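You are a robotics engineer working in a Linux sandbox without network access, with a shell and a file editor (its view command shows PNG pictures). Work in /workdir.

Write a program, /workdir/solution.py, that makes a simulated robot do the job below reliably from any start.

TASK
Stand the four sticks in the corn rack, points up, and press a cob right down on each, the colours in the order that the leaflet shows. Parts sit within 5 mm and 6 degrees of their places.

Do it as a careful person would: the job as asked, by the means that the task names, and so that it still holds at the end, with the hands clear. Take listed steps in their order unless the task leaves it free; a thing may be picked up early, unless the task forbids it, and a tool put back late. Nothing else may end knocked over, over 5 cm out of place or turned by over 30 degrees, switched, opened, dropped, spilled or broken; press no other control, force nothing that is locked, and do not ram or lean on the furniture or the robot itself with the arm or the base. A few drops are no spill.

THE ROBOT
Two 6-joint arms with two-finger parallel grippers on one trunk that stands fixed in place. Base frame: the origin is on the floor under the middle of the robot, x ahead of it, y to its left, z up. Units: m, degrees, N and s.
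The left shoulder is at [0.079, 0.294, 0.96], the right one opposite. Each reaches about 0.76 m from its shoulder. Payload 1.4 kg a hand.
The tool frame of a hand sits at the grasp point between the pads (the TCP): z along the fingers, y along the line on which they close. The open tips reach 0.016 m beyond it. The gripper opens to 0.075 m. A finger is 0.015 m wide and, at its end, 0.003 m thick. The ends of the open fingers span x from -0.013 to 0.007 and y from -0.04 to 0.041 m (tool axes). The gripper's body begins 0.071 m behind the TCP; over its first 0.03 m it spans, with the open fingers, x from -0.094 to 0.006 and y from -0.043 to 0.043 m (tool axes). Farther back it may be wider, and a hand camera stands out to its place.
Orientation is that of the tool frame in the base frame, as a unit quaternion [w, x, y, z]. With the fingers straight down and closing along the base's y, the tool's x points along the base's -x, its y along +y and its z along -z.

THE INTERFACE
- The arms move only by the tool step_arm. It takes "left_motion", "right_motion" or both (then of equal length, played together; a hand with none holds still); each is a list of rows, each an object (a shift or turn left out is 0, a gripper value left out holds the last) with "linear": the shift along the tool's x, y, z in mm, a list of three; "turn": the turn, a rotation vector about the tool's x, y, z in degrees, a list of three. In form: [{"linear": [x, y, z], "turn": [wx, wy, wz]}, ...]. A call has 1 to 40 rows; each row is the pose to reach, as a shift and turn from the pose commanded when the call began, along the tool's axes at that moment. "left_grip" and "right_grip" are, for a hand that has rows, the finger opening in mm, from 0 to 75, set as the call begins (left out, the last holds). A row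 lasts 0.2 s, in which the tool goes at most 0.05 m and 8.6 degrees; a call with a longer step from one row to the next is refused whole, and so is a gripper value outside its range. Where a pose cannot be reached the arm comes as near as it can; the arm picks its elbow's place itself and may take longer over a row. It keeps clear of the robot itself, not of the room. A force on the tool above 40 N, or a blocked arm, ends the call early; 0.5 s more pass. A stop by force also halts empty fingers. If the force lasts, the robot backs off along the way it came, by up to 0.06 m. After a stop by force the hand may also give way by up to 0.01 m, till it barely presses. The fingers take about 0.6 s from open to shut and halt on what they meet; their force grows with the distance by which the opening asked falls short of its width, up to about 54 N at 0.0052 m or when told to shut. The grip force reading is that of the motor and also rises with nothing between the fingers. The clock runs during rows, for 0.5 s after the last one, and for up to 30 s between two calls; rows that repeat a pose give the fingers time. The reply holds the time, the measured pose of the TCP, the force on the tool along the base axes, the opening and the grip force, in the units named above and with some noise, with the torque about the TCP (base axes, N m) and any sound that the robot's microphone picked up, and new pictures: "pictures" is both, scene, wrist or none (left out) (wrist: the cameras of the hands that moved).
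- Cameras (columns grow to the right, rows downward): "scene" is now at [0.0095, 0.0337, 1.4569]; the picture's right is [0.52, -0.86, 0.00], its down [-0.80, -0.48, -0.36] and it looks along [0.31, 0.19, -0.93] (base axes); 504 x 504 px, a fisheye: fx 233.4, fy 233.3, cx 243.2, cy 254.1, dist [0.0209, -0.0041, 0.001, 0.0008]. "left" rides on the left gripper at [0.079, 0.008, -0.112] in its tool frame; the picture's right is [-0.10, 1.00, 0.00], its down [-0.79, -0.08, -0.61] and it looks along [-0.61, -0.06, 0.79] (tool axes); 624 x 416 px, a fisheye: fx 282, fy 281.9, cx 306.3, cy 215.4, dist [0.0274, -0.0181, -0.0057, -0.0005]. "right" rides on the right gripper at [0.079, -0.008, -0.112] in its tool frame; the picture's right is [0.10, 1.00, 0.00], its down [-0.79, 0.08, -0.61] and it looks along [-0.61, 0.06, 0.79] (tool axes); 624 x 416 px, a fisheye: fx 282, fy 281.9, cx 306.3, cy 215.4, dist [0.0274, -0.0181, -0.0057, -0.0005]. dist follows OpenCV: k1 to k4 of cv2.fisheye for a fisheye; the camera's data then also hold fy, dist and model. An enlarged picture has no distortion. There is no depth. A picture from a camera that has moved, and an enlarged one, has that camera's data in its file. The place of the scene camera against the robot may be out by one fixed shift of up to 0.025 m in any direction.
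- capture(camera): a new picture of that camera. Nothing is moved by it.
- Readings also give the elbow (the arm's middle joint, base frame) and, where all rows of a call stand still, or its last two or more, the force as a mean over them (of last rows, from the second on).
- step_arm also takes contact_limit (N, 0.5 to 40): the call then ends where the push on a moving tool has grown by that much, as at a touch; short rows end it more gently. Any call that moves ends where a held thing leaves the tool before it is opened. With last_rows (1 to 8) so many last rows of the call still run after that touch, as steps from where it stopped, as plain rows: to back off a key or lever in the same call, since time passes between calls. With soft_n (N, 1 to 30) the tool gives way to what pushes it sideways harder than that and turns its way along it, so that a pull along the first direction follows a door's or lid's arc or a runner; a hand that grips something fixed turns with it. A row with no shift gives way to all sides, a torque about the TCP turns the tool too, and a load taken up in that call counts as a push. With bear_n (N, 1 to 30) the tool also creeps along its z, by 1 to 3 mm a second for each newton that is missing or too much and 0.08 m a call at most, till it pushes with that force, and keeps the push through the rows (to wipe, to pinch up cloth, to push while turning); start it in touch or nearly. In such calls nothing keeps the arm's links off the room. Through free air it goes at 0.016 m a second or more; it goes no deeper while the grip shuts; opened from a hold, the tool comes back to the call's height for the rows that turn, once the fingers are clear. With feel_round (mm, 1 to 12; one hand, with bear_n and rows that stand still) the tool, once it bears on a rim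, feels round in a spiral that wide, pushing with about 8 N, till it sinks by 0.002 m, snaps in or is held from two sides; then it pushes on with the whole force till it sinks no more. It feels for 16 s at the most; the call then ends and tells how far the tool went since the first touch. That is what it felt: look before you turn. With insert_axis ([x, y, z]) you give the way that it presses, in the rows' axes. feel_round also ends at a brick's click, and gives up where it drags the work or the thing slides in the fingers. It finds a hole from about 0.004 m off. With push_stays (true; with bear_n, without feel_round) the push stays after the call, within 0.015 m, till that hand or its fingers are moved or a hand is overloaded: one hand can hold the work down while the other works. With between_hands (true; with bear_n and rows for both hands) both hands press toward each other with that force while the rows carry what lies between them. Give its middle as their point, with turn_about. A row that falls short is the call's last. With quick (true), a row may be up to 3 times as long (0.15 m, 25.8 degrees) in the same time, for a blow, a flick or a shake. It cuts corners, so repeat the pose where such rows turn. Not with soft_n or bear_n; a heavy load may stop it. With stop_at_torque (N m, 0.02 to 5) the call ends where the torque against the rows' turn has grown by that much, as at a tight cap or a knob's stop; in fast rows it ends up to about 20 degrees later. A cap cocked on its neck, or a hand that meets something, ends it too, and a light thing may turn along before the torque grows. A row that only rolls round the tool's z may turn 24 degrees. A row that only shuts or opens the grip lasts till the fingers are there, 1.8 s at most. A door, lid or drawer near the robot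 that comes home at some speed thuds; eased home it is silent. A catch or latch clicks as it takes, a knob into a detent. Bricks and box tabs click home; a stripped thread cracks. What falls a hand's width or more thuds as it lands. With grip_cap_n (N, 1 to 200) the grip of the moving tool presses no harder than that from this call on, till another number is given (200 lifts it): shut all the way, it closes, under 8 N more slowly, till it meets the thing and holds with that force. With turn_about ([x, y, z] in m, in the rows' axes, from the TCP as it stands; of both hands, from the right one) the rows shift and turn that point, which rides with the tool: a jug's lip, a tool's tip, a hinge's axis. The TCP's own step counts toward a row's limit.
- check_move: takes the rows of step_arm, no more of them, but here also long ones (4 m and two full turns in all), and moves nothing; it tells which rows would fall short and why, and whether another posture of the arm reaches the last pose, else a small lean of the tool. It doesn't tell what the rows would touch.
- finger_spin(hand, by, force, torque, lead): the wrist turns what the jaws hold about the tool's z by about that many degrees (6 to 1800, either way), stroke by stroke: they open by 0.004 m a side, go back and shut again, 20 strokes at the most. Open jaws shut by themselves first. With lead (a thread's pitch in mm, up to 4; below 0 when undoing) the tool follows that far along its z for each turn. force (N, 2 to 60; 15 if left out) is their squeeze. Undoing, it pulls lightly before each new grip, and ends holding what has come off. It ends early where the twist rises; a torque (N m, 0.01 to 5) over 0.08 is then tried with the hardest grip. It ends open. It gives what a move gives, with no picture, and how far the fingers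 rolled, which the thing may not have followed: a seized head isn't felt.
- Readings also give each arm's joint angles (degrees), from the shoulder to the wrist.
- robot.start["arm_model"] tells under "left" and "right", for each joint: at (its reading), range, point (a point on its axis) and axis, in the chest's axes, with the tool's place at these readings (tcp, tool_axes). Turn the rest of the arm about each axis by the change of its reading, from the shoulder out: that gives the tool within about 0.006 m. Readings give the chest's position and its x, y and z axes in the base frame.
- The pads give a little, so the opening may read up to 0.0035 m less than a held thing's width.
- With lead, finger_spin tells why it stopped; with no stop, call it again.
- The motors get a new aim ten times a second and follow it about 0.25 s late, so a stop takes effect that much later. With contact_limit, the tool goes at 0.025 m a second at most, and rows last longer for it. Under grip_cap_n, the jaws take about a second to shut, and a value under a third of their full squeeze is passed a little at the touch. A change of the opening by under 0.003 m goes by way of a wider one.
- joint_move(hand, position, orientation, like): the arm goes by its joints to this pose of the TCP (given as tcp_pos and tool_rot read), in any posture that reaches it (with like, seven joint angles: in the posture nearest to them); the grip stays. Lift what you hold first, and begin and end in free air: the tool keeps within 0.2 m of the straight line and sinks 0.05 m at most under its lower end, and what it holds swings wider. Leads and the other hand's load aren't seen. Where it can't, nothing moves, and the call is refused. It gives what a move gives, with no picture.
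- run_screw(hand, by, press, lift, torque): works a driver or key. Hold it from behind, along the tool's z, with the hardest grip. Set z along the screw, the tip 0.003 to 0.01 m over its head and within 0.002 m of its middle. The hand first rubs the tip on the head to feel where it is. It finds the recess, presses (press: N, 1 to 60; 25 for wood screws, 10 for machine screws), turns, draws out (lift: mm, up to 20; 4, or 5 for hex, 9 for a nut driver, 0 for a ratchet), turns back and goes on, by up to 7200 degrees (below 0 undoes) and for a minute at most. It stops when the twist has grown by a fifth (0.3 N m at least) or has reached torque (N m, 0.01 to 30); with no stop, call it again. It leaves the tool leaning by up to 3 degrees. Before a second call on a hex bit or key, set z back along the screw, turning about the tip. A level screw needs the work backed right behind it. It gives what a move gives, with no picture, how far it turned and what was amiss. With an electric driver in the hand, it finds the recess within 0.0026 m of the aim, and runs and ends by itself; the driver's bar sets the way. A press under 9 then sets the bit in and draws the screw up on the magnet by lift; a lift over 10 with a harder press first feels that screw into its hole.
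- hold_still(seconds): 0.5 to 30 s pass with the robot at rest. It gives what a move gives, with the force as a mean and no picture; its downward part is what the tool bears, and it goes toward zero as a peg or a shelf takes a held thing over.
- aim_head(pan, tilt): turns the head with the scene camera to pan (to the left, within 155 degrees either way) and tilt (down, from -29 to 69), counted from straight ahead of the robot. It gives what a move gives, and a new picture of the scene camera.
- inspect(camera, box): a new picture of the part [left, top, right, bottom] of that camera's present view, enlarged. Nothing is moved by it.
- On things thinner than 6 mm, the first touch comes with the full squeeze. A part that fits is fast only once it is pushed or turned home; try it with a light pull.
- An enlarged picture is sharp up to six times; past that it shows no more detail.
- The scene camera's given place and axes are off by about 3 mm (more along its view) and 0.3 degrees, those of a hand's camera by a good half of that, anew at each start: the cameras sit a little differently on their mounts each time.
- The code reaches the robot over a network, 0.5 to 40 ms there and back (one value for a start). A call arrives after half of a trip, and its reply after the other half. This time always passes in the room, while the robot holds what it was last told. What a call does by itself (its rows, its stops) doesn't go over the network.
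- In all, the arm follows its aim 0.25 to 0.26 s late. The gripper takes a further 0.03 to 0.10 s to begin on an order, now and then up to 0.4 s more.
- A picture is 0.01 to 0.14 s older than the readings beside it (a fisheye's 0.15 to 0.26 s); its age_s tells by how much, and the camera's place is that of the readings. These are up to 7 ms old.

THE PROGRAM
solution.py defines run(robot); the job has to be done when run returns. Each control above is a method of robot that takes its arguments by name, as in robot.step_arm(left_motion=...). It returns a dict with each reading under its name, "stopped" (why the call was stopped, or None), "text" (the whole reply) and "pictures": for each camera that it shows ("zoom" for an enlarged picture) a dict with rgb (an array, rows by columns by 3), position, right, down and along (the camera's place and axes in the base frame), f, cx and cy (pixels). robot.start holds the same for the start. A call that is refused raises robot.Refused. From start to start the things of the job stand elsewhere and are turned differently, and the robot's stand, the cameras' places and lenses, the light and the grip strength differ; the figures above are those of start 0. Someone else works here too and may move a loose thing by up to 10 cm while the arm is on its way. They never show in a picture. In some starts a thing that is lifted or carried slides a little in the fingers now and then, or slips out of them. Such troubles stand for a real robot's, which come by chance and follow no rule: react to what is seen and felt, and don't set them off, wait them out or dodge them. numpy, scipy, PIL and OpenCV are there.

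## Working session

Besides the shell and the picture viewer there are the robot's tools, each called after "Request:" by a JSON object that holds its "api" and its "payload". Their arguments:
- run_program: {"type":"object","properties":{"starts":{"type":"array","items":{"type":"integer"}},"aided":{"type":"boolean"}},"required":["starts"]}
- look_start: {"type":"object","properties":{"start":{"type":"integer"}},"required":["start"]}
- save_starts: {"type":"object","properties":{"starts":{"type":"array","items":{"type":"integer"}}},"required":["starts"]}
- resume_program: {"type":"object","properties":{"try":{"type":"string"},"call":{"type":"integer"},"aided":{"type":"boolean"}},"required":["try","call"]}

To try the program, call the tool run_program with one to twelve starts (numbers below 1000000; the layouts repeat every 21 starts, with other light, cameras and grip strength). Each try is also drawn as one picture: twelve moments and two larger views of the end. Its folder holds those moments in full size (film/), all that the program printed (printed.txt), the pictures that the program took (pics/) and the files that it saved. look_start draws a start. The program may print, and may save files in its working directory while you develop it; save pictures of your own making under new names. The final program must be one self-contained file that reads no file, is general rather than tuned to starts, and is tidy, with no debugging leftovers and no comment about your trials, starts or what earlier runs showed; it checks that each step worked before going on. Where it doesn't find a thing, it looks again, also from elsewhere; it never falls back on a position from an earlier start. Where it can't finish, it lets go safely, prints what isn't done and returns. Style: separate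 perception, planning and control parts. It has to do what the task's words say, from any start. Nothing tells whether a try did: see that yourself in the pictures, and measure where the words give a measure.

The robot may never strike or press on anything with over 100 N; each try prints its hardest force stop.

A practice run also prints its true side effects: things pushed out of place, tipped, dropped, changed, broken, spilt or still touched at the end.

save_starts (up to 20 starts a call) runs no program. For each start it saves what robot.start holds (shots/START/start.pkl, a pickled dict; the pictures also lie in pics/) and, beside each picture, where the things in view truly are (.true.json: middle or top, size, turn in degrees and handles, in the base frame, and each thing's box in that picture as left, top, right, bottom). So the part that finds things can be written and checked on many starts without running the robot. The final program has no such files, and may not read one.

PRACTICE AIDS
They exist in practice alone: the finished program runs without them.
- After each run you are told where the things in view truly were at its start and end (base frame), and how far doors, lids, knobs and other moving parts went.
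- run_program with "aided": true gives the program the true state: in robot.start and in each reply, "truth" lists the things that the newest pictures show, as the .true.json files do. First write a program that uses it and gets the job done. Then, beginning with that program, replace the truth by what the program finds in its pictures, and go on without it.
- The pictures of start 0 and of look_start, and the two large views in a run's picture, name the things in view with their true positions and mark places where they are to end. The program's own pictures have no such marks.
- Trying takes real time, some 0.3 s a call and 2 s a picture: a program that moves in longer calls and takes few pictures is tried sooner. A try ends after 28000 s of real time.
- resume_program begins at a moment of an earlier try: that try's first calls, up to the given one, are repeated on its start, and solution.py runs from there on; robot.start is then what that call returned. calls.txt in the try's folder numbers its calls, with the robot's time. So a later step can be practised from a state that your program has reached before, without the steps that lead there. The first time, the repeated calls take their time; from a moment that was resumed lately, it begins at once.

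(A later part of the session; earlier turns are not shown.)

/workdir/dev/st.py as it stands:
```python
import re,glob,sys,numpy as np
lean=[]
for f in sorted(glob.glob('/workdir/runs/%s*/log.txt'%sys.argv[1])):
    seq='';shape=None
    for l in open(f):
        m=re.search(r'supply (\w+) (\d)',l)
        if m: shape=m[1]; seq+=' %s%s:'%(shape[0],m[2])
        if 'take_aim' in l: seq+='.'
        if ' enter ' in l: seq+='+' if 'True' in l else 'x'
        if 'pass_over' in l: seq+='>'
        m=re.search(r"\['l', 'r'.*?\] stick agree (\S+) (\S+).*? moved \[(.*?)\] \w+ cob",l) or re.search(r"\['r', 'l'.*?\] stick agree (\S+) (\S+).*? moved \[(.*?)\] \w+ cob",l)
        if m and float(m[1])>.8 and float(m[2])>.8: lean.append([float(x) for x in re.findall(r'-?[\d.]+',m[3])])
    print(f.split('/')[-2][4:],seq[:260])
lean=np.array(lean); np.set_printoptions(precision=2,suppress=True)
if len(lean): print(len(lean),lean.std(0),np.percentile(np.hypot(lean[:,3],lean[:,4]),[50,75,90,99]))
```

Request:
{"api": "run_program", "payload": {"starts": [118,119,120,121,122,123,124,125,129,109,110,113], "aided": true}}

```text
start 118: the program ran to its end; ended at 1032 s after 869 calls; force stops 0; side effects: none; picture: runs/033_start118/film.png
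truly, at the start (base frame, m): corn rack middle [0.7, 0.13, 0.762], turned -90.0 degrees; corn stick middle [0.537, -0.104, 0.759], turned -69.0 degrees; corn stick middle [0.549, -0.136, 0.759], turned -69.0 degrees; corn stick middle [0.561, -0.168, 0.759], turned -69.0 degrees; corn stick middle [0.573, -0.2, 0.759], turned -69.0 degrees; yellow corn cob middle [0.516, 0.166, 0.765], turned -94.0 degrees; purple corn cob middle [0.527, 0.32, 0.765], turned -94.0 degrees; white corn cob middle [0.511, 0.09, 0.765], turned -94.0 degrees; red corn cob middle [0.522, 0.243, 0.765], turned -94.0 degrees; cob tray middle [0.519, 0.205, 0.747], turned -94.0 degrees; stick rest middle [0.552, -0.153, 0.748], turned -69.0 degrees
truly, at the end (base frame, m): corn rack middle [0.7, 0.13, 0.762], turned -90.0 degrees; corn stick middle [0.701, 0.237, 0.812], turned 0.0 degrees; corn stick middle [0.701, 0.167, 0.812], turned 2.0 degrees; corn stick middle [0.701, 0.093, 0.812], turned -37.0 degrees; corn stick middle [0.701, 0.025, 0.812], turned 4.0 degrees; yellow corn cob middle [0.705, 0.24, 0.912], turned -72.0 degrees; purple corn cob middle [0.705, 0.171, 0.912], turned -86.0 degrees; white corn cob middle [0.705, 0.089, 0.912], turned -83.0 degrees; red corn cob middle [0.704, 0.025, 0.912], turned -84.0 degrees; stick rest middle [0.552, -0.153, 0.748], turned -69.0 degrees; cob tray middle [0.519, 0.205, 0.747], turned -94.0 degrees

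start 119: the program ran to its end; ended at 895 s after 744 calls; force stops 0; side effects: none; picture: runs/033_start119/film.png
truly, at the start (base frame, m): corn rack middle [0.591, 0.176, 0.762], turned -90.0 degrees; corn stick middle [0.463, -0.019, 0.759], turned -79.0 degrees; corn stick middle [0.47, -0.052, 0.759], turned -79.0 degrees; corn stick middle [0.476, -0.085, 0.759], turned -79.0 degrees; corn stick middle [0.482, -0.119, 0.759], turned -79.0 degrees; yellow corn cob middle [0.404, 0.178, 0.765], turned -89.0 degrees; purple corn cob middle [0.401, 0.332, 0.765], turned -89.0 degrees; white corn cob middle [0.406, 0.101, 0.765], turned -89.0 degrees; red corn cob middle [0.403, 0.255, 0.765], turned -89.0 degrees; cob tray middle [0.404, 0.216, 0.747], turned -89.0 degrees; stick rest middle [0.47, -0.069, 0.748], turned -79.0 degrees
truly, at the end (base frame, m): corn rack middle [0.591, 0.176, 0.762], turned -90.0 degrees; corn stick middle [0.592, 0.282, 0.812], turned 12.0 degrees; corn stick middle [0.592, 0.212, 0.812], turned -4.0 degrees; corn stick middle [0.59, 0.139, 0.812], turned -1.0 degrees; corn stick middle [0.591, 0.072, 0.812], turned -17.0 degrees; yellow corn cob middle [0.595, 0.286, 0.912], turned -98.0 degrees; purple corn cob middle [0.595, 0.216, 0.912], turned -80.0 degrees; white corn cob middle [0.587, 0.135, 0.912], turned -87.0 degrees; red corn cob middle [0.591, 0.073, 0.912], turned -87.0 degrees; cob tray middle [0.404, 0.216, 0.747], turned -89.0 degrees; stick rest middle [0.47, -0.069, 0.748], turned -79.0 degrees

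start 120: the program ran to its end; ended at 972 s after 781 calls; force stops 0; side effects: none; picture: runs/033_start120/film.png
truly, at the start (base frame, m): corn rack middle [0.599, 0.12, 0.762], turned -90.0 degrees; corn stick middle [0.52, -0.068, 0.759], turned -90.0 degrees; corn stick middle [0.52, -0.102, 0.759], turned -90.0 degrees; corn stick middle [0.52, -0.136, 0.759], turned -90.0 degrees; corn stick middle [0.52, -0.17, 0.759], turned -90.0 degrees; yellow corn cob middle [0.408, 0.189, 0.765], turned -96.0 degrees; purple corn cob middle [0.423, 0.343, 0.765], turned -96.0 degrees; white corn cob middle [0.4, 0.113, 0.765], turned -96.0 degrees; red corn cob middle [0.416, 0.266, 0.765], turned -96.0 degrees; cob tray middle [0.412, 0.228, 0.747], turned -96.0 degrees; stick rest middle [0.517, -0.119, 0.748], turned -90.0 degrees
truly, at the end (base frame, m): corn rack middle [0.598, 0.12, 0.762], turned -90.0 degrees; corn stick middle [0.6, 0.227, 0.812], turned -2.0 degrees; corn stick middle [0.6, 0.153, 0.812], turned -1.0 degrees; corn stick middle [0.6, 0.083, 0.812], turned -18.0 degrees; corn stick middle [0.6, 0.016, 0.812], turned -22.0 degrees; yellow corn cob middle [0.604, 0.231, 0.912], turned -90.0 degrees; purple corn cob middle [0.603, 0.15, 0.912], turned -61.0 degrees; white corn cob middle [0.604, 0.08, 0.912], turned -63.0 degrees; red corn cob middle [0.604, 0.018, 0.912], turned -62.0 degrees; cob tray middle [0.412, 0.228, 0.747], turned -96.0 degrees; stick rest middle [0.517, -0.119, 0.748], turned -90.0 degrees
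stick 2: the stick has slid too far to be passed as planned

start 121: the program ran to its end; ended at 1076 s after 854 calls; force stops 0; side effects: none; picture: runs/033_start121/film.png
truly, at the start (base frame, m): corn rack middle [0.638, 0.124, 0.762], turned -92.0 degrees; corn stick middle [0.498, -0.028, 0.759], turned -124.0 degrees; corn stick middle [0.479, -0.057, 0.759], turned -124.0 degrees; corn stick middle [0.46, -0.085, 0.759], turned -124.0 degrees; corn stick middle [0.441, -0.113, 0.759], turned -124.0 degrees; yellow corn cob middle [0.464, 0.185, 0.765], turned -90.0 degrees; purple corn cob middle [0.463, 0.339, 0.765], turned -90.0 degrees; white corn cob middle [0.465, 0.108, 0.765], turned -90.0 degrees; red corn cob middle [0.463, 0.262, 0.765], turned -90.0 degrees; cob tray middle [0.464, 0.224, 0.747], turned -90.0 degrees; stick rest middle [0.467, -0.069, 0.748], turned -124.0 degrees
truly, at the end (base frame, m): corn rack middle [0.638, 0.124, 0.762], turned -92.0 degrees; corn stick middle [0.643, 0.231, 0.812], turned 141.0 degrees; corn stick middle [0.637, 0.161, 0.812], turned -166.0 degrees; corn stick middle [0.639, 0.088, 0.812], turned -62.0 degrees; corn stick middle [0.634, 0.02, 0.812], turned -170.0 degrees; yellow corn cob middle [0.646, 0.235, 0.912], turned -82.0 degrees; purple corn cob middle [0.633, 0.164, 0.912], turned -58.0 degrees; white corn cob middle [0.642, 0.084, 0.912], turned -85.0 degrees; red corn cob middle [0.632, 0.022, 0.912], turned -61.0 degrees; cob tray middle [0.464, 0.224, 0.747], turned -90.0 degrees; stick rest middle [0.467, -0.069, 0.748], turned -124.0 degrees
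stick 2: no free path for the right arm
stick 3: no free path for the right arm

start 122: the program ran to its end; ended at 1179 s after 986 calls; force stops 0; side effects: none; picture: runs/033_start122/film.png
truly, at the start (base frame, m): corn rack middle [0.7, 0.03, 0.762], turned -90.0 degrees; corn stick middle [0.548, -0.166, 0.759], turned -91.0 degrees; corn stick middle [0.547, -0.199, 0.759], turned -91.0 degrees; corn stick middle [0.546, -0.233, 0.759], turned -91.0 degrees; corn stick middle [0.546, -0.267, 0.759], turned -91.0 degrees; yellow corn cob middle [0.518, 0.083, 0.765], turned -86.0 degrees; purple corn cob middle [0.508, 0.236, 0.765], turned -86.0 degrees; white corn cob middle [0.523, 0.006, 0.765], turned -86.0 degrees; red corn cob middle [0.513, 0.159, 0.765], turned -86.0 degrees; stick rest middle [0.544, -0.216, 0.748], turned -91.0 degrees
truly, at the end (base frame, m): corn rack middle [0.7, 0.03, 0.762], turned -90.0 degrees; corn stick middle [0.701, 0.137, 0.812], turned 0.0 degrees; corn stick middle [0.702, 0.063, 0.812], turned -17.0 degrees; corn stick middle [0.699, -0.004, 0.812], turned -1.0 degrees; corn stick middle [0.702, -0.074, 0.812], turned -57.0 degrees; yellow corn cob middle [0.705, 0.14, 0.912], turned -83.0 degrees; purple corn cob middle [0.706, 0.06, 0.912], turned -87.0 degrees; white corn cob middle [0.695, -0.002, 0.912], turned -78.0 degrees; red corn cob middle [0.706, -0.073, 0.912], turned -90.0 degrees; stick rest middle [0.544, -0.216, 0.748], turned -91.0 degrees

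start 123: the program ran to its end; ended at 1291 s after 1116 calls; force stops 0; side effects: none; picture: runs/033_start123/film.png
truly, at the start (base frame, m): corn rack middle [0.746, 0.072, 0.762], turned -88.0 degrees; corn stick middle [0.506, -0.07, 0.759], turned -54.0 degrees; corn stick middle [0.525, -0.098, 0.759], turned -54.0 degrees; corn stick middle [0.545, -0.125, 0.759], turned -54.0 degrees; corn stick middle [0.565, -0.153, 0.759], turned -54.0 degrees; yellow corn cob middle [0.561, 0.126, 0.765], turned -92.0 degrees; purple corn cob middle [0.566, 0.28, 0.765], turned -92.0 degrees; white corn cob middle [0.558, 0.049, 0.765], turned -92.0 degrees; red corn cob middle [0.563, 0.203, 0.765], turned -92.0 degrees; stick rest middle [0.533, -0.113, 0.748], turned -54.0 degrees; cob tray middle [0.562, 0.164, 0.747], turned -92.0 degrees
truly, at the end (base frame, m): corn rack middle [0.746, 0.072, 0.762], turned -88.0 degrees; corn stick middle [0.742, 0.176, 0.812], turned -23.0 degrees; corn stick middle [0.745, 0.107, 0.812], turned -15.0 degrees; corn stick middle [0.747, 0.037, 0.812], turned -21.0 degrees; corn stick middle [0.75, -0.033, 0.812], turned 14.0 degrees; yellow corn cob middle [0.74, 0.174, 0.912], turned -79.0 degrees; purple corn cob middle [0.566, 0.28, 0.765], turned -92.0 degrees; white corn cob middle [0.558, 0.049, 0.765], turned -92.0 degrees; red corn cob middle [0.587, 0.223, 0.766], turned 90.0 degrees; stick rest middle [0.533, -0.113, 0.748], turned -54.0 degrees
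stick 4: the stick cannot be lined up
stick 4: the stick cannot be lined up
cob 2: the purple cob is out of reach
cob 2: the purple cob is out of reach
cob 2: the purple cob is out of reach
cob 2: the purple cob is out of reach
cob 2: the purple cob is out of reach
cob 2: the purple cob is out of reach
cob 2: the purple cob is out of reach
cob 2: the purple cob is out of reach
not done: cob 2
not done: cob 3
not done: cob 4

start 124: the program ran to its end; ended at 1031 s after 863 calls; force stops 0; side effects: none; picture: runs/033_start124/film.png
truly, at the start (base frame, m): corn rack middle [0.7, 0.03, 0.762], turned -90.0 degrees; corn stick middle [0.536, -0.136, 0.759], turned -108.0 degrees; corn stick middle [0.526, -0.168, 0.759], turned -108.0 degrees; corn stick middle [0.515, -0.201, 0.759], turned -108.0 degrees; corn stick middle [0.505, -0.233, 0.759], turned -108.0 degrees; yellow corn cob middle [0.523, 0.088, 0.765], turned -90.0 degrees; purple corn cob middle [0.523, 0.242, 0.765], turned -90.0 degrees; white corn cob middle [0.522, 0.011, 0.765], turned -90.0 degrees; red corn cob middle [0.523, 0.165, 0.765], turned -90.0 degrees; cob tray middle [0.523, 0.126, 0.747], turned -90.0 degrees; stick rest middle [0.518, -0.184, 0.748], turned -108.0 degrees
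truly, at the end (base frame, m): corn rack middle [0.7, 0.03, 0.762], turned -90.0 degrees; corn stick middle [0.702, 0.136, 0.812], turned -18.0 degrees; corn stick middle [0.702, 0.066, 0.812], turned -18.0 degrees; corn stick middle [0.698, -0.003, 0.812], turned 0.0 degrees; corn stick middle [0.702, -0.074, 0.812], turned -56.0 degrees; yellow corn cob middle [0.706, 0.139, 0.912], turned -84.0 degrees; purple corn cob middle [0.706, 0.069, 0.912], turned -88.0 degrees; white corn cob middle [0.695, 0.0, 0.912], turned -92.0 degrees; red corn cob middle [0.706, -0.073, 0.912], turned -92.0 degrees; stick rest middle [0.518, -0.184, 0.748], turned -108.0 degrees

start 125: the program ran to its end; ended at 1138 s after 945 calls; force stops 0; side effects: none; picture: runs/033_start125/film.png
truly, at the start (base frame, m): corn rack middle [0.747, 0.092, 0.762], turned -92.0 degrees; corn stick middle [0.554, -0.062, 0.759], turned -110.0 degrees; corn stick middle [0.543, -0.094, 0.759], turned -110.0 degrees; corn stick middle [0.531, -0.126, 0.759], turned -110.0 degrees; corn stick middle [0.52, -0.158, 0.759], turned -110.0 degrees; yellow corn cob middle [0.555, 0.14, 0.765], turned -96.0 degrees; purple corn cob middle [0.571, 0.293, 0.765], turned -96.0 degrees; white corn cob middle [0.547, 0.064, 0.765], turned -96.0 degrees; red corn cob middle [0.563, 0.217, 0.765], turned -96.0 degrees; stick rest middle [0.534, -0.109, 0.748], turned -110.0 degrees; cob tray middle [0.559, 0.178, 0.747], turned -96.0 degrees
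truly, at the end (base frame, m): corn rack middle [0.747, 0.092, 0.762], turned -92.0 degrees; corn stick middle [0.752, 0.199, 0.812], turned -20.0 degrees; corn stick middle [0.743, -0.014, 0.812], turned 173.0 degrees; corn stick middle [0.746, 0.129, 0.812], turned -19.0 degrees; corn stick middle [0.748, 0.056, 0.812], turned -11.0 degrees; yellow corn cob middle [0.756, 0.202, 0.912], turned -111.0 degrees; purple corn cob middle [0.742, 0.132, 0.912], turned -85.0 degrees; white corn cob middle [0.751, 0.052, 0.912], turned -90.0 degrees; red corn cob middle [0.739, -0.017, 0.912], turned -105.0 degrees; stick rest middle [0.534, -0.109, 0.748], turned -110.0 degrees
stick 2: the stick is not where it was

start 129: the program ran to its end; ended at 1029 s after 898 calls; force stops 0; side effects: none; picture: runs/033_start129/film.png
truly, at the start (base frame, m): corn rack middle [0.75, 0.08, 0.762], turned -90.0 degrees; corn stick middle [0.536, -0.105, 0.759], turned -78.0 degrees; corn stick middle [0.543, -0.138, 0.759], turned -78.0 degrees; corn stick middle [0.55, -0.171, 0.759], turned -78.0 degrees; corn stick middle [0.557, -0.204, 0.759], turned -78.0 degrees; yellow corn cob middle [0.57, 0.113, 0.765], turned -84.0 degrees; purple corn cob middle [0.553, 0.266, 0.765], turned -84.0 degrees; white corn cob middle [0.578, 0.037, 0.765], turned -84.0 degrees; red corn cob middle [0.562, 0.19, 0.765], turned -84.0 degrees; stick rest middle [0.543, -0.155, 0.748], turned -78.0 degrees; cob tray middle [0.566, 0.152, 0.747], turned -84.0 degrees
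truly, at the end (base frame, m): corn rack middle [0.75, 0.08, 0.762], turned -90.0 degrees; corn stick middle [0.749, 0.183, 0.812], turned 0.0 degrees; corn stick middle [0.752, 0.114, 0.812], turned -13.0 degrees; corn stick middle [0.752, 0.044, 0.812], turned 15.0 degrees; corn stick middle [0.748, -0.024, 0.812], turned -61.0 degrees; yellow corn cob middle [0.745, 0.179, 0.912], turned -95.0 degrees; purple corn cob middle [0.755, 0.11, 0.912], turned -86.0 degrees; white corn cob middle [0.756, 0.04, 0.912], turned -1.0 degrees; red corn cob middle [0.745, -0.022, 0.912], turned 177.0 degrees; stick rest middle [0.543, -0.155, 0.748], turned -78.0 degrees

start 109: the program ran to its end; ended at 1070 s after 934 calls; force stops 0; side effects: none; picture: runs/033_start109/film.png
truly, at the start (base frame, m): corn rack middle [0.699, 0.167, 0.762], turned -90.0 degrees; corn stick middle [0.56, -0.087, 0.759], turned -106.0 degrees; corn stick middle [0.551, -0.12, 0.759], turned -106.0 degrees; corn stick middle [0.541, -0.153, 0.759], turned -106.0 degrees; corn stick middle [0.532, -0.185, 0.759], turned -106.0 degrees; yellow corn cob middle [0.515, 0.175, 0.765], turned -88.0 degrees; purple corn cob middle [0.51, 0.329, 0.765], turned -88.0 degrees; white corn cob middle [0.518, 0.098, 0.765], turned -88.0 degrees; red corn cob middle [0.513, 0.252, 0.765], turned -88.0 degrees; cob tray middle [0.514, 0.213, 0.747], turned -88.0 degrees; stick rest middle [0.543, -0.136, 0.748], turned -106.0 degrees
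truly, at the end (base frame, m): corn rack middle [0.699, 0.167, 0.762], turned -90.0 degrees; corn stick middle [0.701, 0.273, 0.812], turned 18.0 degrees; corn stick middle [0.7, 0.204, 0.812], turned -6.0 degrees; corn stick middle [0.698, 0.132, 0.812], turned -56.0 degrees; corn stick middle [0.698, 0.063, 0.812], turned -15.0 degrees; yellow corn cob middle [0.705, 0.275, 0.912], turned -96.0 degrees; purple corn cob middle [0.703, 0.206, 0.912], turned -53.0 degrees; white corn cob middle [0.513, 0.094, 0.765], turned -90.0 degrees; red corn cob middle [0.513, 0.252, 0.765], turned -88.0 degrees; stick rest middle [0.543, -0.135, 0.748], turned -106.0 degrees; cob tray middle [0.514, 0.213, 0.747], turned -88.0 degrees
stick 2: the stick has slid too far to be passed as planned
cob 3: no way to pass the white cob to the right hand
cob 3: no way to pass the white cob to the right hand
cob 3: no way to pass the white cob to the right hand
cob 3: no way to pass the white cob to the right hand
cob 3: no way to pass the white cob to the right hand
cob 3: no way to pass the white cob to the right hand
cob 3: no way to pass the white cob to the right hand
cob 3: no way to pass the white cob to the right hand
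not done: cob 3
not done: cob 4

start 110: the program ran to its end; ended at 1080 s after 906 calls; force stops 0; side effects: none; picture: runs/033_start110/film.png
truly, at the start (base frame, m): corn rack middle [0.721, 0.19, 0.762], turned 166.0 degrees; corn stick middle [0.439, -0.013, 0.759], turned -86.0 degrees; corn stick middle [0.441, -0.046, 0.759], turned -86.0 degrees; corn stick middle [0.443, -0.08, 0.759], turned -86.0 degrees; corn stick middle [0.446, -0.114, 0.759], turned -86.0 degrees; yellow corn cob middle [0.449, 0.195, 0.765], turned -89.0 degrees; purple corn cob middle [0.446, 0.349, 0.765], turned -89.0 degrees; white corn cob middle [0.45, 0.118, 0.765], turned -89.0 degrees; red corn cob middle [0.448, 0.272, 0.765], turned -89.0 degrees; cob tray middle [0.448, 0.233, 0.747], turned -89.0 degrees; stick rest middle [0.439, -0.064, 0.748], turned -86.0 degrees
truly, at the end (base frame, m): corn rack middle [0.694, 0.256, 0.762], turned 151.0 degrees; corn stick middle [0.605, 0.308, 0.812], turned -11.0 degrees; corn stick middle [0.786, 0.202, 0.812], turned -30.0 degrees; corn stick middle [0.723, 0.238, 0.812], turned -6.0 degrees; corn stick middle [0.666, 0.274, 0.812], turned 24.0 degrees; yellow corn cob middle [0.787, 0.197, 0.912], turned -67.0 degrees; purple corn cob middle [0.718, 0.237, 0.912], turned -75.0 degrees; white corn cob middle [0.671, 0.275, 0.912], turned -68.0 degrees; red corn cob middle [0.61, 0.309, 0.912], turned -115.0 degrees; cob tray middle [0.447, 0.234, 0.747], turned -89.0 degrees; stick rest middle [0.439, -0.064, 0.748], turned -86.0 degrees
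stick 1: the stick has slid too far to be passed as planned

start 113: the program ran to its end; ended at 979 s after 830 calls; force stops 0; side effects: none; picture: runs/033_start113/film.png
truly, at the start (base frame, m): corn rack middle [0.638, 0.178, 0.762], turned -85.0 degrees; corn stick middle [0.465, -0.06, 0.759], turned -91.0 degrees; corn stick middle [0.464, -0.094, 0.759], turned -91.0 degrees; corn stick middle [0.463, -0.128, 0.759], turned -91.0 degrees; corn stick middle [0.463, -0.162, 0.759], turned -91.0 degrees; yellow corn cob middle [0.446, 0.203, 0.765], turned -91.0 degrees; purple corn cob middle [0.45, 0.357, 0.765], turned -91.0 degrees; white corn cob middle [0.445, 0.126, 0.765], turned -91.0 degrees; red corn cob middle [0.448, 0.28, 0.765], turned -91.0 degrees; stick rest middle [0.461, -0.111, 0.748], turned -91.0 degrees; cob tray middle [0.447, 0.242, 0.747], turned -91.0 degrees
truly, at the end (base frame, m): corn rack middle [0.638, 0.178, 0.762], turned -85.0 degrees; corn stick middle [0.627, 0.284, 0.812], turned 41.0 degrees; corn stick middle [0.633, 0.214, 0.812], turned 43.0 degrees; corn stick middle [0.64, 0.141, 0.812], turned -13.0 degrees; corn stick middle [0.65, 0.075, 0.812], turned -18.0 degrees; yellow corn cob middle [0.623, 0.288, 0.912], turned -68.0 degrees; purple corn cob middle [0.63, 0.218, 0.912], turned -76.0 degrees; white corn cob middle [0.636, 0.138, 0.912], turned -52.0 degrees; red corn cob middle [0.653, 0.077, 0.912], turned -52.0 degrees; stick rest middle [0.461, -0.112, 0.748], turned -91.0 degrees; cob tray middle [0.447, 0.242, 0.747], turned -91.0 degrees
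stick 2: the stick has slid too far to be passed as planned
cob 1: the yellow cob has slipped out of the left hand
```

```bash
cd /workdir/dev; rm -rf /workdir/runs/017_start7/pics /workdir/runs/017_start7/*.pkl /workdir/runs/032_*/pics /workdir/runs/032_*/fit*.pkl /workdir/runs/023_start7/pics; python3 st.py 033; df -h /workdir | tail -1; grep -h "PRINT\|STOPPED\|end, real" /workdir/runs/033_*/log.txt | sed 's/^[0-9]* [0-9]*s//' | sed 's/[0-9]\+/N/g' | sort | uniq -c | sort -rn
```

```text
start109  s0:>...x.....x...+ s1:> s1:>..+ s2:>..x...+ s3:>....+ c0:..+ c1:..+ c2:> c2:> c2:> c2:> c2:> c2:> c2:> c2:>
start110  s3:>......+ s0: s0:> s0:>.....+ s1:>..+ s2:>....+ c0:..+ c1:..+ c2:..+ c3:..+
start113  s0:>...+ s1:> s1:>....+ s2:>..+ s3:>..+ c0: c0:..+ c1:...+ c2:..+ c3:...+
start118  s0:>...+ s1:>..x....+ s2:>.....+ s3:>.....+ c0:..+ c1:..+ c2:....+ c3:....+
start119  s0:>...+ s1:>...+ s2:>...+ s3:>..+ c0:..+ c1:..+ c2:..+ c3:....+
start120  s0:>...+ s1:> s1:>...+ s2:>..+ s3:>...+ c0:..+ c1:..+ c2:..+ c3:....+
start121  s0:>...+ s1:> s1:>..+ s2:> s2:>..+ s3:>...x..+ c0:...+ c1:..+ c2:....+ c3:.....+
start122  s0:>...+ s1:>......+ s2:>....x.........+ s3:>>...+ c0:..+ c1:....+ c2:..+ c3:....+
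start123  s0:>....x...+ s1:>.....+ s2:>.....+ s3:>.......... s3:>>.......... s3:>..+ c0:..+ c1: c1: c1: c1: c1: c1: c1: c1:
start124  s0:>...+ s1:>....+ s2:>....+ s3:>>.....+ c0:..+ c1:....+ c2:..+ c3:....+
start125  s0:>....x...x...+ s1: s1:>...x.....+ s2:>...+ s3:>..x..+ c0:..+ c1:..+ c2:..+ c3:..+
start129  s0:>..+ s1:>...+ s2:>....+ s3:>>...+ c0:..+ c1:....+ c2:>....+ c3:>..+
/dev/vda        252G   19G   63G  23% /
     30    STOPPED: stopped in row N (left hand): the arm was blocked; the commanded pose is now the measured one
     12  end, real Ns
      8  PRINT cob N: the purple cob is out of reach
      8  PRINT cob N: no way to pass the white cob to the right hand
      5  PRINT not done: cob N
      4  PRINT stick N: the stick has slid too far to be passed as planned
      2  PRINT stick N: the stick cannot be lined up
      2  PRINT stick N: no free path for the right arm
      1  PRINT stick N: the stick is not where it was
      1  PRINT cob N: the yellow cob has slipped out of the left hand
      1    STOPPED: stopped in row N (right hand): the arm was blocked; the commanded pose is now the measured one
      1    STOPPED: stopped in row N (left hand): the held thing left the tool; the commanded pose is now the measured one
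```

```bash
cd /workdir/dev; cat parts/55_grips.py
```

```text
# ======================================================================================
# Planning: grips and hand-overs
# ======================================================================================

@dataclass(frozen=True)
class Handling:
    """How a kind of part is taken and set in."""
    opening: float          # of the fingers, before they take it
    pick_depth: float       # how far the tool point goes past the axis of a lying part
    pick_heights: tuple     # distances from the foot at which it may be picked up...
    hold_heights: tuple     # ... or taken in the air


HANDLING = {
    STICK: Handling(0.026, -0.007, (0.047, 0.056, 0.065, 0.074, 0.081),
                    (0.018, 0.033, 0.048, 0.063, 0.078, 0.088, 0.098, 0.108)),
    COB: Handling(0.064, 0.0, (0.045, 0.06, 0.075, 0.09), (0.03, 0.045, 0.06, 0.075, 0.09, 0.102))}
STAND_OFF = 0.06            # a hand comes to a part in a straight line from this far
HOVER = 0.06                # a part is first brought this high over its place


def grip_pose(height, lean, spin=0.0, depth=0.0, flip=0.0):
    """Tool pose in a part's frame; with a positive lean the fingers point toward the foot."""
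    height, lean, spin, flip = np.broadcast_arrays(height, lean, spin, flip)
    rot = tool_axes(spin, lean, flip)
    return pose_of(np.multiply.outer(height, Z) + depth * rot[..., 2], rot)


def spun(angle):
    return pose_of(np.zeros(3), turn(2, angle))


def backed(pose, distance):
    return pose @ pose_of(-distance * Z)


def comfort(room, hand, poses, opening):
    """How well an arm takes these poses: 1 with room to spare, below 0 if it cannot."""
    q = solve_joints(hand, poses)
    score = np.minimum(np.minimum(joint_room(q) / (10 * DEG), (q[..., 2] - ELBOW_STRAIGHT) / (40 * DEG)), 1)
    reached = score > 0
    if reached.any():
        gaps = room.gaps(hand, q[reached], opening, reaching=True)
        score[reached] = np.min([score[reached], (gaps[:, :FINGERS_START].min(-1) - 0.004) / 0.016,
                                 gaps[:, FINGERS_START:].min(-1) / 0.008], 0)
    return score


def best_placing(room, hand, grips, shape, goal):
    """For each grip on a part, the best tool pose to bring the part to its goal, with a score."""
    poses = goal @ spun(np.arange(0, 360, 6) * DEG) @ grips[:, None]
    opening = HANDLING[shape].opening
    score = np.minimum(comfort(room, hand, poses, opening), comfort(room, hand, shifted(poses, HOVER * Z), opening))
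    ranking = score - 0.3 * np.abs(solve_joints(hand, poses)[..., 4])
    best = np.arange(len(grips)), ranking.argmax(1)
    return poses[best], score[best]


def standard_grips(shape):
    """The grips with which a part is taken in the air or where it stands."""
    heights, leans = combinations(HANDLING[shape].hold_heights, np.array([-32, -16, 0, 8, 16, 22, 28, 36]) * DEG)
    grips = grip_pose(heights, leans)
    palm = carried(grips, PALM_BALLS)
    return grips[(distance_to_part(palm[0], Part(shape, np.eye(4))) - palm[1]).min(1) > 0.004]


def plan_hold(room, part):
    """The hand and the tool pose that best hold a part where it stands, with a score."""
    grips, options = standard_grips(part.shape), []
    for hand in HANDS:
        tools, scores = best_placing(room, hand, grips, part.shape, part.pose)
        best = np.argmax(scores - 2 * np.abs(grips[:, 2, 3] - 0.07))
        options.append((hand, tools[best], scores[best]))
    return max(options, key=lambda option: option[2])


def hand_gaps(shape, giving, taking):
    """Least gap between two hands at these poses while one of them lets go and the other takes hold."""
    shut, opened = hand_balls(2 * shape.radius), hand_balls(HANDLING[shape].opening)
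    return np.minimum(gaps_between(carried(giving, shut), carried(taking, opened)).min(-1),
                      gaps_between(carried(giving, opened), carried(taking, shut)).min(-1))


class Route:
    """Rates the ways from a grip on a part to its goal: directly, or by one or two hand-overs."""

    def __init__(self, room, shape, goal):
        self.room, self.shape, self.goal = room, shape, goal
        self.grips = standard_grips(shape)
        self.merits = {hand: self.direct(hand, self.grips) for hand in HANDS}
        passing = self.passing(self.grips)
        self.merits = {hand: np.maximum(self.merits[hand], (passing + self.merits[OTHER[hand]]).max(1))
                       for hand in HANDS}

    def direct(self, hand, grips):
        """Merit of setting the part in with each of these grips; the hand's camera had better see below its foot."""
        _, score = best_placing(self.room, hand, grips, self.shape, self.goal)
        below = apply(inverse(grips), -0.016 * Z) - CAMERA_SEAT[hand]
        blind = np.clip(np.arctan2(below[:, 0], below[:, 2]) / (4 * DEG) - 0.6, 0, 1)
        return np.where(score > 0, score - 6 * np.abs(grips[:, 2, 3] - 0.08) - 0.25 * blind, -np.inf)

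    def passing(self, grips):
        """Merit, below 0, of passing the part from each of these grips to each of the standard ones."""
        facing = spun(110 * DEG - np.arctan2(grips[:, 1, 2], grips[:, 0, 2])) @ grips
        gaps = np.array([hand_gaps(self.shape, grip, self.grips) for grip in facing])
        off_middle = np.abs(self.grips[:, 2, 3] - self.shape.length / 2)
        return np.where(gaps > 0.007, 25 * np.minimum(gaps, 0.016) - 0.9 - 2 * off_middle, -np.inf)

    def onward(self, hand, grips):
        """Merit of each standard grip of the other hand as the next one after each of these."""
        return self.passing(grips) + self.merits[OTHER[hand]]


def plan_pick(room, part, route, whim):
    """The hand and the grip, in the part's frame, that serve best to pick a part up; a whim varies the choice."""
    random = np.random.default_rng(int(100 * whim))
    handling = HANDLING[part.shape]
    heights, leans, flips = combinations(handling.pick_heights, np.arange(-48, 37, 6) * DEG, (0, np.pi))
    spins = np.array([0, -10, 10, -20, 20]) * DEG
    grips = grip_pose(heights[:, None], leans[:, None], spins, handling.pick_depth, flips[:, None])
    best = (-np.inf, None, None)
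    for hand in HANDS:
        score = np.minimum(comfort(room, hand, part.pose @ grips, handling.opening),
                           comfort(room, hand, backed(part.pose @ grips, STAND_OFF), handling.opening))
        twist = np.abs(solve_joints(hand, part.pose @ grips)[..., 5])
        score = np.where(score > 0, score - 0.5 * np.abs(leans[:, None]) - 2 * np.abs(spins) - 0.2 * twist, -np.inf)
        usable = np.flatnonzero(score.max(1) > -np.inf)
        if not len(usable):
            continue
        options = grips[usable, score[usable].argmax(1)]
        merit = score[usable].max(1) + np.maximum(route.direct(hand, options), route.onward(hand, options).max(1))
        merit += whim * (random.random(len(merit)) + random.random())
        if merit.max() > best[0]:
            best = (merit.max(), hand, options[merit.argmax()])
    return best[1:]


def above_table(tool, opening, table):
    """The tool pose, drawn back so far that the fingers no more than touch the table."""
    middles, radii = carried(tool, hand_balls(opening))
    return backed(tool, max(table - 0.003 - (middles[:, 2] - radii).min(), 0) / -tool[2, 2])


def plan_lay_down(room, hand, load, origin):
    """Tool pose that holds a part lying low over a free spot, best of all over the one it came from."""
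    shape = load.part.shape
    x, y, yaw = combinations(np.arange(0.4, 0.61, 0.05), np.arange(-0.3, 0.31, 0.05), np.arange(0, 360, 30) * DEG)
    middles = np.r_[[origin.middle] * 2, np.c_[x, y, x]]
    middles[:, 2] = room.table + max(shape.radius + 0.008, 0.028)
    axes = np.r_[[origin.axis, -origin.axis], heading(yaw)] * [1, 1, 0]
    parts = np.array([part_pose(middle - shape.length / 2 * axis, axis) for middle, axis in zip(middles, axes)])
    tools = parts[:, None] @ spun(np.arange(0, 360, 15) * DEG) @ inverse(load.seat)
    tools = tools[range(len(tools)), tools[..., 2, 2].argmin(1)]
    opening = HANDLING[shape].opening
    merit = np.min([comfort(room, hand, tools, opening), comfort(room, hand, shifted(tools, HOVER * Z), opening),
                    room.gaps(hand, solve_joints(hand, tools), opening, load, True)[:, LOAD_START:].min(1) / 0.01], 0)
    if merit.max() <= 0:
        raise Trouble(f"there is no place to lay the {load.part} down")
    distance = np.linalg.norm(middles - origin.middle, axis=1)
    return tools[np.where(merit > 0, merit + (np.arange(len(merit)) < 2) - distance, -np.inf).argmax()]


def meetings(room, giver, load, grip, place):
    """Joints of the giver, and the taker's grip spun to suit, for hand-overs near a place; the best first."""
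    taker, shape = OTHER[giver], load.part.shape
    opening = HANDLING[shape].opening
    grips = spun(np.arange(0, 360, 5) * DEG) @ grip
    gaps = hand_gaps(shape, inverse(load.seat), grips)
    waiting = gaps_between(carried(backed(grips, STAND_OFF), hand_balls(WIDE_OPEN)),
                           carried(inverse(load.seat), hand_balls(2 * shape.radius))).min(-1)
    usable = np.flatnonzero((gaps > 0.006) & (waiting > 0.012))
    if not len(usable):
        return
    random = np.random.default_rng(2)
    n = 20000
    which = random.choice(usable, n)
    rot = tool_axes(-SIGN[giver] * random.uniform(-10, 100, n) * DEG, random.uniform(-20, 90, n) * DEG,
                    random.uniform(-100, 100, n) * DEG)
    give = pose_of(place + random.normal(0, [0.04, 0.04, 0.03], (n, 3)), rot)
    take = give @ load.seat @ grips[which]
    q_give, q_take = solve_joints(giver, give), solve_joints(taker, take)
    q_wait = solve_joints(taker, backed(take, STAND_OFF))
    spare = np.min([joint_room(q) for q in (q_give, q_take, q_wait, solve_joints(giver, backed(give, STAND_OFF)))], 0)
    merit = (np.minimum(gaps[which], 0.018) / 0.018 + 10 * np.minimum(waiting[which], 0.04) + np.minimum(spare, 25 * DEG)
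             - 3 * np.linalg.norm(give[:, :3, 3] - place, axis=1) - 3 * give[:, 2, 3]
             - 0.15 * (np.abs(q_give[:, 4:]).sum(1) + np.abs(q_take[:, 4:]).sum(1))
             - 0.3 * np.abs(np.sum(give[:, :3, 1] * take[:, :3, 1], 1)))
    chosen = np.flatnonzero(spare > 10 * DEG)
    chosen = chosen[np.argsort(-merit[chosen])][:600]
    links = arm_balls(giver, q_give[chosen], opening)[0][:, :HAND_START]
    clear = [room.clearance(giver, q_give[chosen], opening, load), room.clearance(taker, q_take[chosen], opening)]
    clear += [gaps_between((links, 0.05), arm_balls(taker, q[chosen], opening)).min(-1) for q in (q_take, q_wait)]
    for k in chosen[np.min(clear, 0) > 0.025][:3]:
        yield q_give[k], grips[which[k]]


def plan_hand_over(room, giver, load, route, place):
    """Joints of the giver and the grip for the taker, which can get there from where it is parked."""
    taker = OTHER[giver]
    merits = route.onward(giver, inverse(load.seat)[None])[0]
    for k in np.argsort(-merits)[:min(8, np.isfinite(merits).sum())]:
        for q, grip in meetings(room, giver, load, route.grips[k], place):
            waiting = solve_joints(taker, backed(forward(giver, q) @ load.seat @ grip, STAND_OFF))
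            shared = replace(room, other_arm=arm_balls(giver, q, 2 * load.part.shape.radius, load))
            if plan_path(shared, taker, PARK[taker], waiting, WIDE_OPEN):
                return q, grip
    raise Trouble(f"no way to pass the {load.part} to the {taker} hand")


# ======================================================================================
# Planning: drawing the rack nearer
# ======================================================================================

EASY_REACH = 0.715          # a hole that is no farther from an arm's root is always within its reach
RACK_LEEWAY = (0.085, 24 * DEG)     # how far the rack may be shifted and turned from where it stood
RACK_GYRATION = 0.125       # mean distance from the rack's middle at which the table's friction acts


def stretches(rack):
    """How far each hole is from the nearer arm."""
    holes = apply(rack, RACK_HOLES)
    return np.min([np.linalg.norm((holes - ARM_ROOT[hand])[..., :2], axis=-1) for hand in HANDS], 0)


def towed(rack, number, shifts, steps=10):
    """Where the rack slides to when a stick in one of its holes is moved by each of these shifts."""
    lever = RACK_HOLES[number][0]
    for _ in range(steps):
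        step = (shifts[:, None] @ rack[..., :3, :3])[:, 0] / steps
        spin = lever * step[:, 1] / (RACK_GYRATION ** 2 + lever ** 2)
        rack = rack @ pose_of(step - np.outer(spin * lever, Y), turn(2, spin))
    return rack


def plan_tow(room, rack, home, handles):
    """One of these holes, and the shift of a stick in it, that best brings the farthest hole nearer; or None."""
    x, y = combinations(*[np.arange(-0.12, 0.121, 0.005)] * 2)
    shifts = np.c_[x, y, np.zeros_like(x)]
    rim = np.linspace(RACK_CORNERS[4:], np.roll(RACK_CORNERS[4:], 1, 0), 12).reshape(-1, 3) + 0.02 * Z

    def gaps(racks):
        points = apply(racks, rim)
        distances = [distance_to_part(points, part) for part in room.parts]
        return np.min(distances + [distance_to_box(points, *box) for box in room.boxes[1:]], 0).min(-1)

    best = (stretches(rack).max() - 0.005, None)
    for number in handles:
        racks = towed(rack, number, shifts)
        moved = difference(home, racks)
        allowed = ((np.linalg.norm(moved[:, :3], axis=1) < RACK_LEEWAY[0]) & (np.abs(moved[:, 5]) < RACK_LEEWAY[1])
                   & (gaps(racks) >= min(gaps(rack), 0.02)))
        cost = np.where(allowed, np.maximum(stretches(racks).max(1), EASY_REACH), np.inf)
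        cost += 0.03 * np.linalg.norm(shifts, axis=1) + 0.01 * stretches(rack)[number] - 0.006
        if cost.min() < best[0]:
            best = (cost.min(), (number, shifts[cost.argmin()]))
    return best[1]
```

```bash
cd /workdir/runs; grep -n "supply cob 1" -A 14 033_start123/log.txt | head -60 | cut -c1-260; echo ......; grep -n "supply cob 2" -A 22 033_start109/log.txt | head -50 | cut -c1-260
```

```text
303:1000 1170s supply cob 1 real 2720s
304-1001 1170s   find purple -> [[562, 287, 762]]
305-1001 1170s PRINT cob 2: the purple cob is out of reach
306-1001 1170s recover .
307-1009 1178s     fit076 s* m0.00 purple cob 0.00/240 [0. 0. 0. 0. 0.] views
308-1009 1178s   take_stock . -> rack [740.4  80.3] -87.1 stick1 [0.2 0.4 0.2] stick2 [-0.2  0.2 -0.1] stick3 [-0.  -0.2 -0.1] cob0 [-1.6 -2.   1. ]
309-1009 1178s search_table
310:1015 1178s supply cob 1 real 2764s
311-1016 1178s   find purple -> [[563, 288, 761]]
312-1016 1178s PRINT cob 2: the purple cob is out of reach
313-1016 1178s recover .
314-1024 1195s     fit077 s* m0.00 purple cob 0.00/240 [0. 0. 0. 0. 0.] views
315-1024 1195s   take_stock . -> rack [740.4  80.3] -87.1 stick1 [0.1 0.4 0.1] stick2 [-0.1  0.2 -0.1] stick3 [ 0.  -0.2 -0. ] cob0 [-1.6 -2.   1. ]
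316-1024 1195s search_table
317:1030 1195s supply cob 1 real 2804s
318-1031 1195s   find purple -> [[563, 288, 761]]
319-1031 1195s PRINT cob 2: the purple cob is out of reach
320-1031 1195s recover .
321-1039 1210s     fit078 s* m0.00 purple cob 0.00/240 [0. 0. 0. 0. 0.] views
322-1039 1210s   take_stock . -> rack [740.4  80.3] -87.1 stick1 [0.1 0.4 0.1] stick2 [-0.2  0.2 -0.1] stick3 [-0.  -0.2 -0.1] cob0 [-1.7 -2.   1. ]
323-1039 1210s search_table
324:1045 1210s supply cob 1 real 2849s
325-1049 1225s   find purple -> [[563, 288, 761]]
326-1049 1225s PRINT cob 2: the purple cob is out of reach
327-1049 1225s recover .
328-1057 1228s     fit079 s* m0.00 purple cob 0.00/240 [0. 0. 0. 0. 0.] views
329-1057 1228s   take_stock . -> rack [740.4  80.3] -87.1 stick1 [0.1 0.4 0.2] stick2 [-0.1  0.2 -0.1] stick3 [-0.  -0.2 -0.1] cob0 [-1.7 -2.   1. ]
330-1057 1228s search_table
331:1063 1228s supply cob 1 real 2888s
332-1064 1228s   find purple -> [[563, 288, 761]]
333-1064 1228s PRINT cob 2: the purple cob is out of reach
334-1064 1228s recover .
335-1072 1243s     fit080 s* m0.00 purple cob 0.00/240 [0. 0. 0. 0. 0.] views
336-1072 1243s   take_stock . -> rack [740.4  80.3] -87.1 stick1 [0.2 0.4 0.2] stick2 [-0.1  0.2 -0.1] stick3 [-0.  -0.2 -0.1] cob0 [-1.6 -2.   1. ]
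337-1072 1243s search_table
338:1078 1243s supply cob 1 real 2925s
339-1079 1243s   find purple -> [[563, 288, 760]]
340-1079 1243s PRINT cob 2: the purple cob is out of reach
341-1079 1243s recover .
342-1087 1259s     fit081 s* m0.00 purple cob 0.00/240 [0. 0. 0. 0. 0.] views
343-1087 1259s   take_stock . -> rack [740.4  80.3] -87.1 stick1 [0.2 0.4 0.2] stick2 [-0.1  0.2 -0.1] stick3 [ 0.  -0.2 -0.1] cob0 [-1.7 -2.   1. ]
344-1087 1259s search_table
345:1093 1259s supply cob 1 real 2968s
346-1094 1259s   find purple -> [[563, 288, 761]]
347-1094 1259s PRINT cob 2: the purple cob is out of reach
348-1094 1259s recover .
349-1102 1275s     fit082 s* m0.00 purple cob 0.00/240 [0. 0. 0. 0. 0.] views
350-1102 1275s   take_stock . -> rack [740.4  80.3] -87.1 stick1 [0.2 0.4 0.2] stick2 [-0.2  0.2 -0.1] stick3 [-0.  -0.2 -0.1] cob0 [-1.7 -2.   1. ]
351-1102 1275s search_table
352:1108 1275s supply cob 1 real 3012s
353-1109 1275s   find purple -> [[563, 288, 761]]
354-1109 1275s PRINT cob 2: the purple cob is out of reach
355-1116 1291s PRINT not done: cob 2
356-1116 1291s PRINT not done: cob 3
357-1116 1291s PRINT not done: cob 4
358-1116 1291s end, real 3025s
......
232:751 884s supply cob 2 real 1972s
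233-752 884s   find white -> [[513, 93, 770]]
234-759 895s     fit058 ls m0.94 white cob 0.86/240 0.88/137 [-2.3 -0.1 -2.7  0.2 -1.8] views [0.4 1.9 1.2] [ 0.   0.7 -0.1]
235-759 895s     fit059 ls m0.84 white cob 0.68/240 0.84/117 [ 5.8 -4.9  3.2 -4.  -0.2] views [ 0.4 -2.4 -1.3] [ 0.1 -0.9  0.2]
236-759 895s     fit060 ls m0.98 white cob 0.85/240 0.89/136 [ 0.1 -0.   8.  -1.3 10.3] views [-0.2  1.8 -0.7] [ 0.2  0.6 -0. ]
237-759 895s     fit061 ls m0.93 white cob 0.83/240 0.86/136 [ 24.8   2.9   8.9   1.3 -12. ] views [-0.4  1.7 -0.4] [ 0.   0.5 -0.1]
238-759 895s     fit062 ls m0.82 white cob 0.71/240 0.82/116 [ 42.9  -8.7  -1.2  -5.4 -13.5] views [-0.2 -2.4 -2.5] [ 0.3 -0.9  0.2]
239-759 895s     fit063 ls m0.77 white cob 0.78/240 0.73/117 [18.9 -2.5 -4.  -0.9  0.2] views [-0.8 -3.8 -2.3] [-0.1 -1.4  0.3]
240-759 895s   look_again white cob left -> 11.8 at [507.9  93.4 776.8] rise 4
241-759 895s pick left white cob .
242-764 906s   approach left [ 2.1 -0.2  2.5]
243-766 908s   reach left . -> [ 3.2  1.5 -0.9] F [-1.   0.8  0.8]
244-767 910s   close_on left white cob -> 0.0434
245-773 913s     fit064 l m0.56 white cob 0.91/193 [-4.5 -2.9  3.1 -1.2  6.3] views
246-773 913s pass_over left .
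247-773 913s PRINT cob 3: no way to pass the white cob to the right hand
248-773 913s recover .
249-779 919s   take_stock . -> rack [697.1 163.9] 269.5 stick2 [-0.1  0.2 -0. ] stick3 [-0.   0.  -0.1] cob0 [5.3 4.  0.6] cob1 [5.8 4.3 1. ]
250-779 919s search_table
251:785 919s supply cob 2 real 2081s
252-785 919s pass_over left .
253-785 919s PRINT cob 3: no way to pass the white cob to the right hand
254-785 919s recover .
255-788 925s   take_stock . -> rack [697.1 163.9] 269.5 stick2 [-0.1  0.2 -0. ] stick3 [ 0.   0.1 -0.1] cob0 [5.4 4.  0.6] cob1 [5.7 4.3 1.1]
256-788 925s search_table
257-794 925s lay_down left
258:807 944s supply cob 2 real 2127s
259-808 944s   find white -> [[512, 92, 767]]
260-815 954s     fit065 ls m0.99 white cob 0.85/240 0.91/141 [-3.6 -0.4 -3.4  0.1 -1.8] views [-0.2  1.5  1.3] [-0.2  0.6 -0.1]
261-815 954s     fit066 ls m0.87 white cob 0.67/240 0.83/123 [ 1.  -4.5  4.3 -3.9  0.6] views [-0.3 -2.8 -0.7] [-0.1 -1.   0.2]
262-815 954s     fit067 ls m1.02 white cob 0.84/240 0.93/142 [-2.1 -0.6  8.  -1.6  9.8] views [-0.9  1.6 -0.6] [-0.   0.6 -0.1]
263-815 954s     fit068 ls m0.96 white cob 0.83/240 0.87/142 [ 23.3   2.8   8.    1.4 -12.1] views [-1.1  1.3 -0.4] [-0.2  0.4 -0.1]
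264-815 954s     fit069 ls m0.85 white cob 0.74/240 0.78/122 [27.5 -5.4 11.7 -3.3 -9.8] views [-0.9 -1.6 -1.4] [ 0.1 -0.8  0.2]
265-815 954s     fit070 ls m0.81 white cob 0.75/240 0.77/124 [16.5 -3.2 -3.8 -1.3  1.9] views [-1.3 -5.  -2.5] [-0.1 -1.7  0.3]
266-815 954s   look_again white cob left -> 15.4 at [506.6  92.  776.7] rise 4
267-815 954s pick left white cob .
268-824 971s   approach left [ 1.2 -1.2  5.2] [-1.2  0.  -3.6] [-1.4  0.5 -1.2]
269-826 973s   reach left . -> [2.4 0.8 2. ] F [-3.5  2.3  0.8]
270-827 974s   close_on left white cob -> 0.0430
271-833 978s     fit071 l m0.57 white cob 0.90/196 [-3.3 -1.3  2.8 -0.7  5.5] views
272-833 978s pass_over left .
273-833 978s PRINT cob 3: no way to pass the white cob to the right hand
274-833 978s recover .
275-839 984s   take_stock . -> rack [697.1 163.9] 269.5 stick2 [-0.1  0.2 -0.1] stick3 [ 0.   0.1 -0.1] cob0 [5.7 3.9 0.6] cob1 [5.7 4.3 1. ]
276-839 984s search_table
277:845 984s supply cob 2 real 2219s
278-845 984s pass_over left .
279-845 984s PRINT cob 3: no way to pass the white cob to the right hand
280-845 984s recover .
281-848 989s   take_stock . -> rack [697.1 163.9] 269.5 stick2 [-0.1  0.2 -0. ] stick3 [ 0.   0.1 -0.1] cob0 [5.2 4.  0.6] cob1 [5.7 4.3 1.1]
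```

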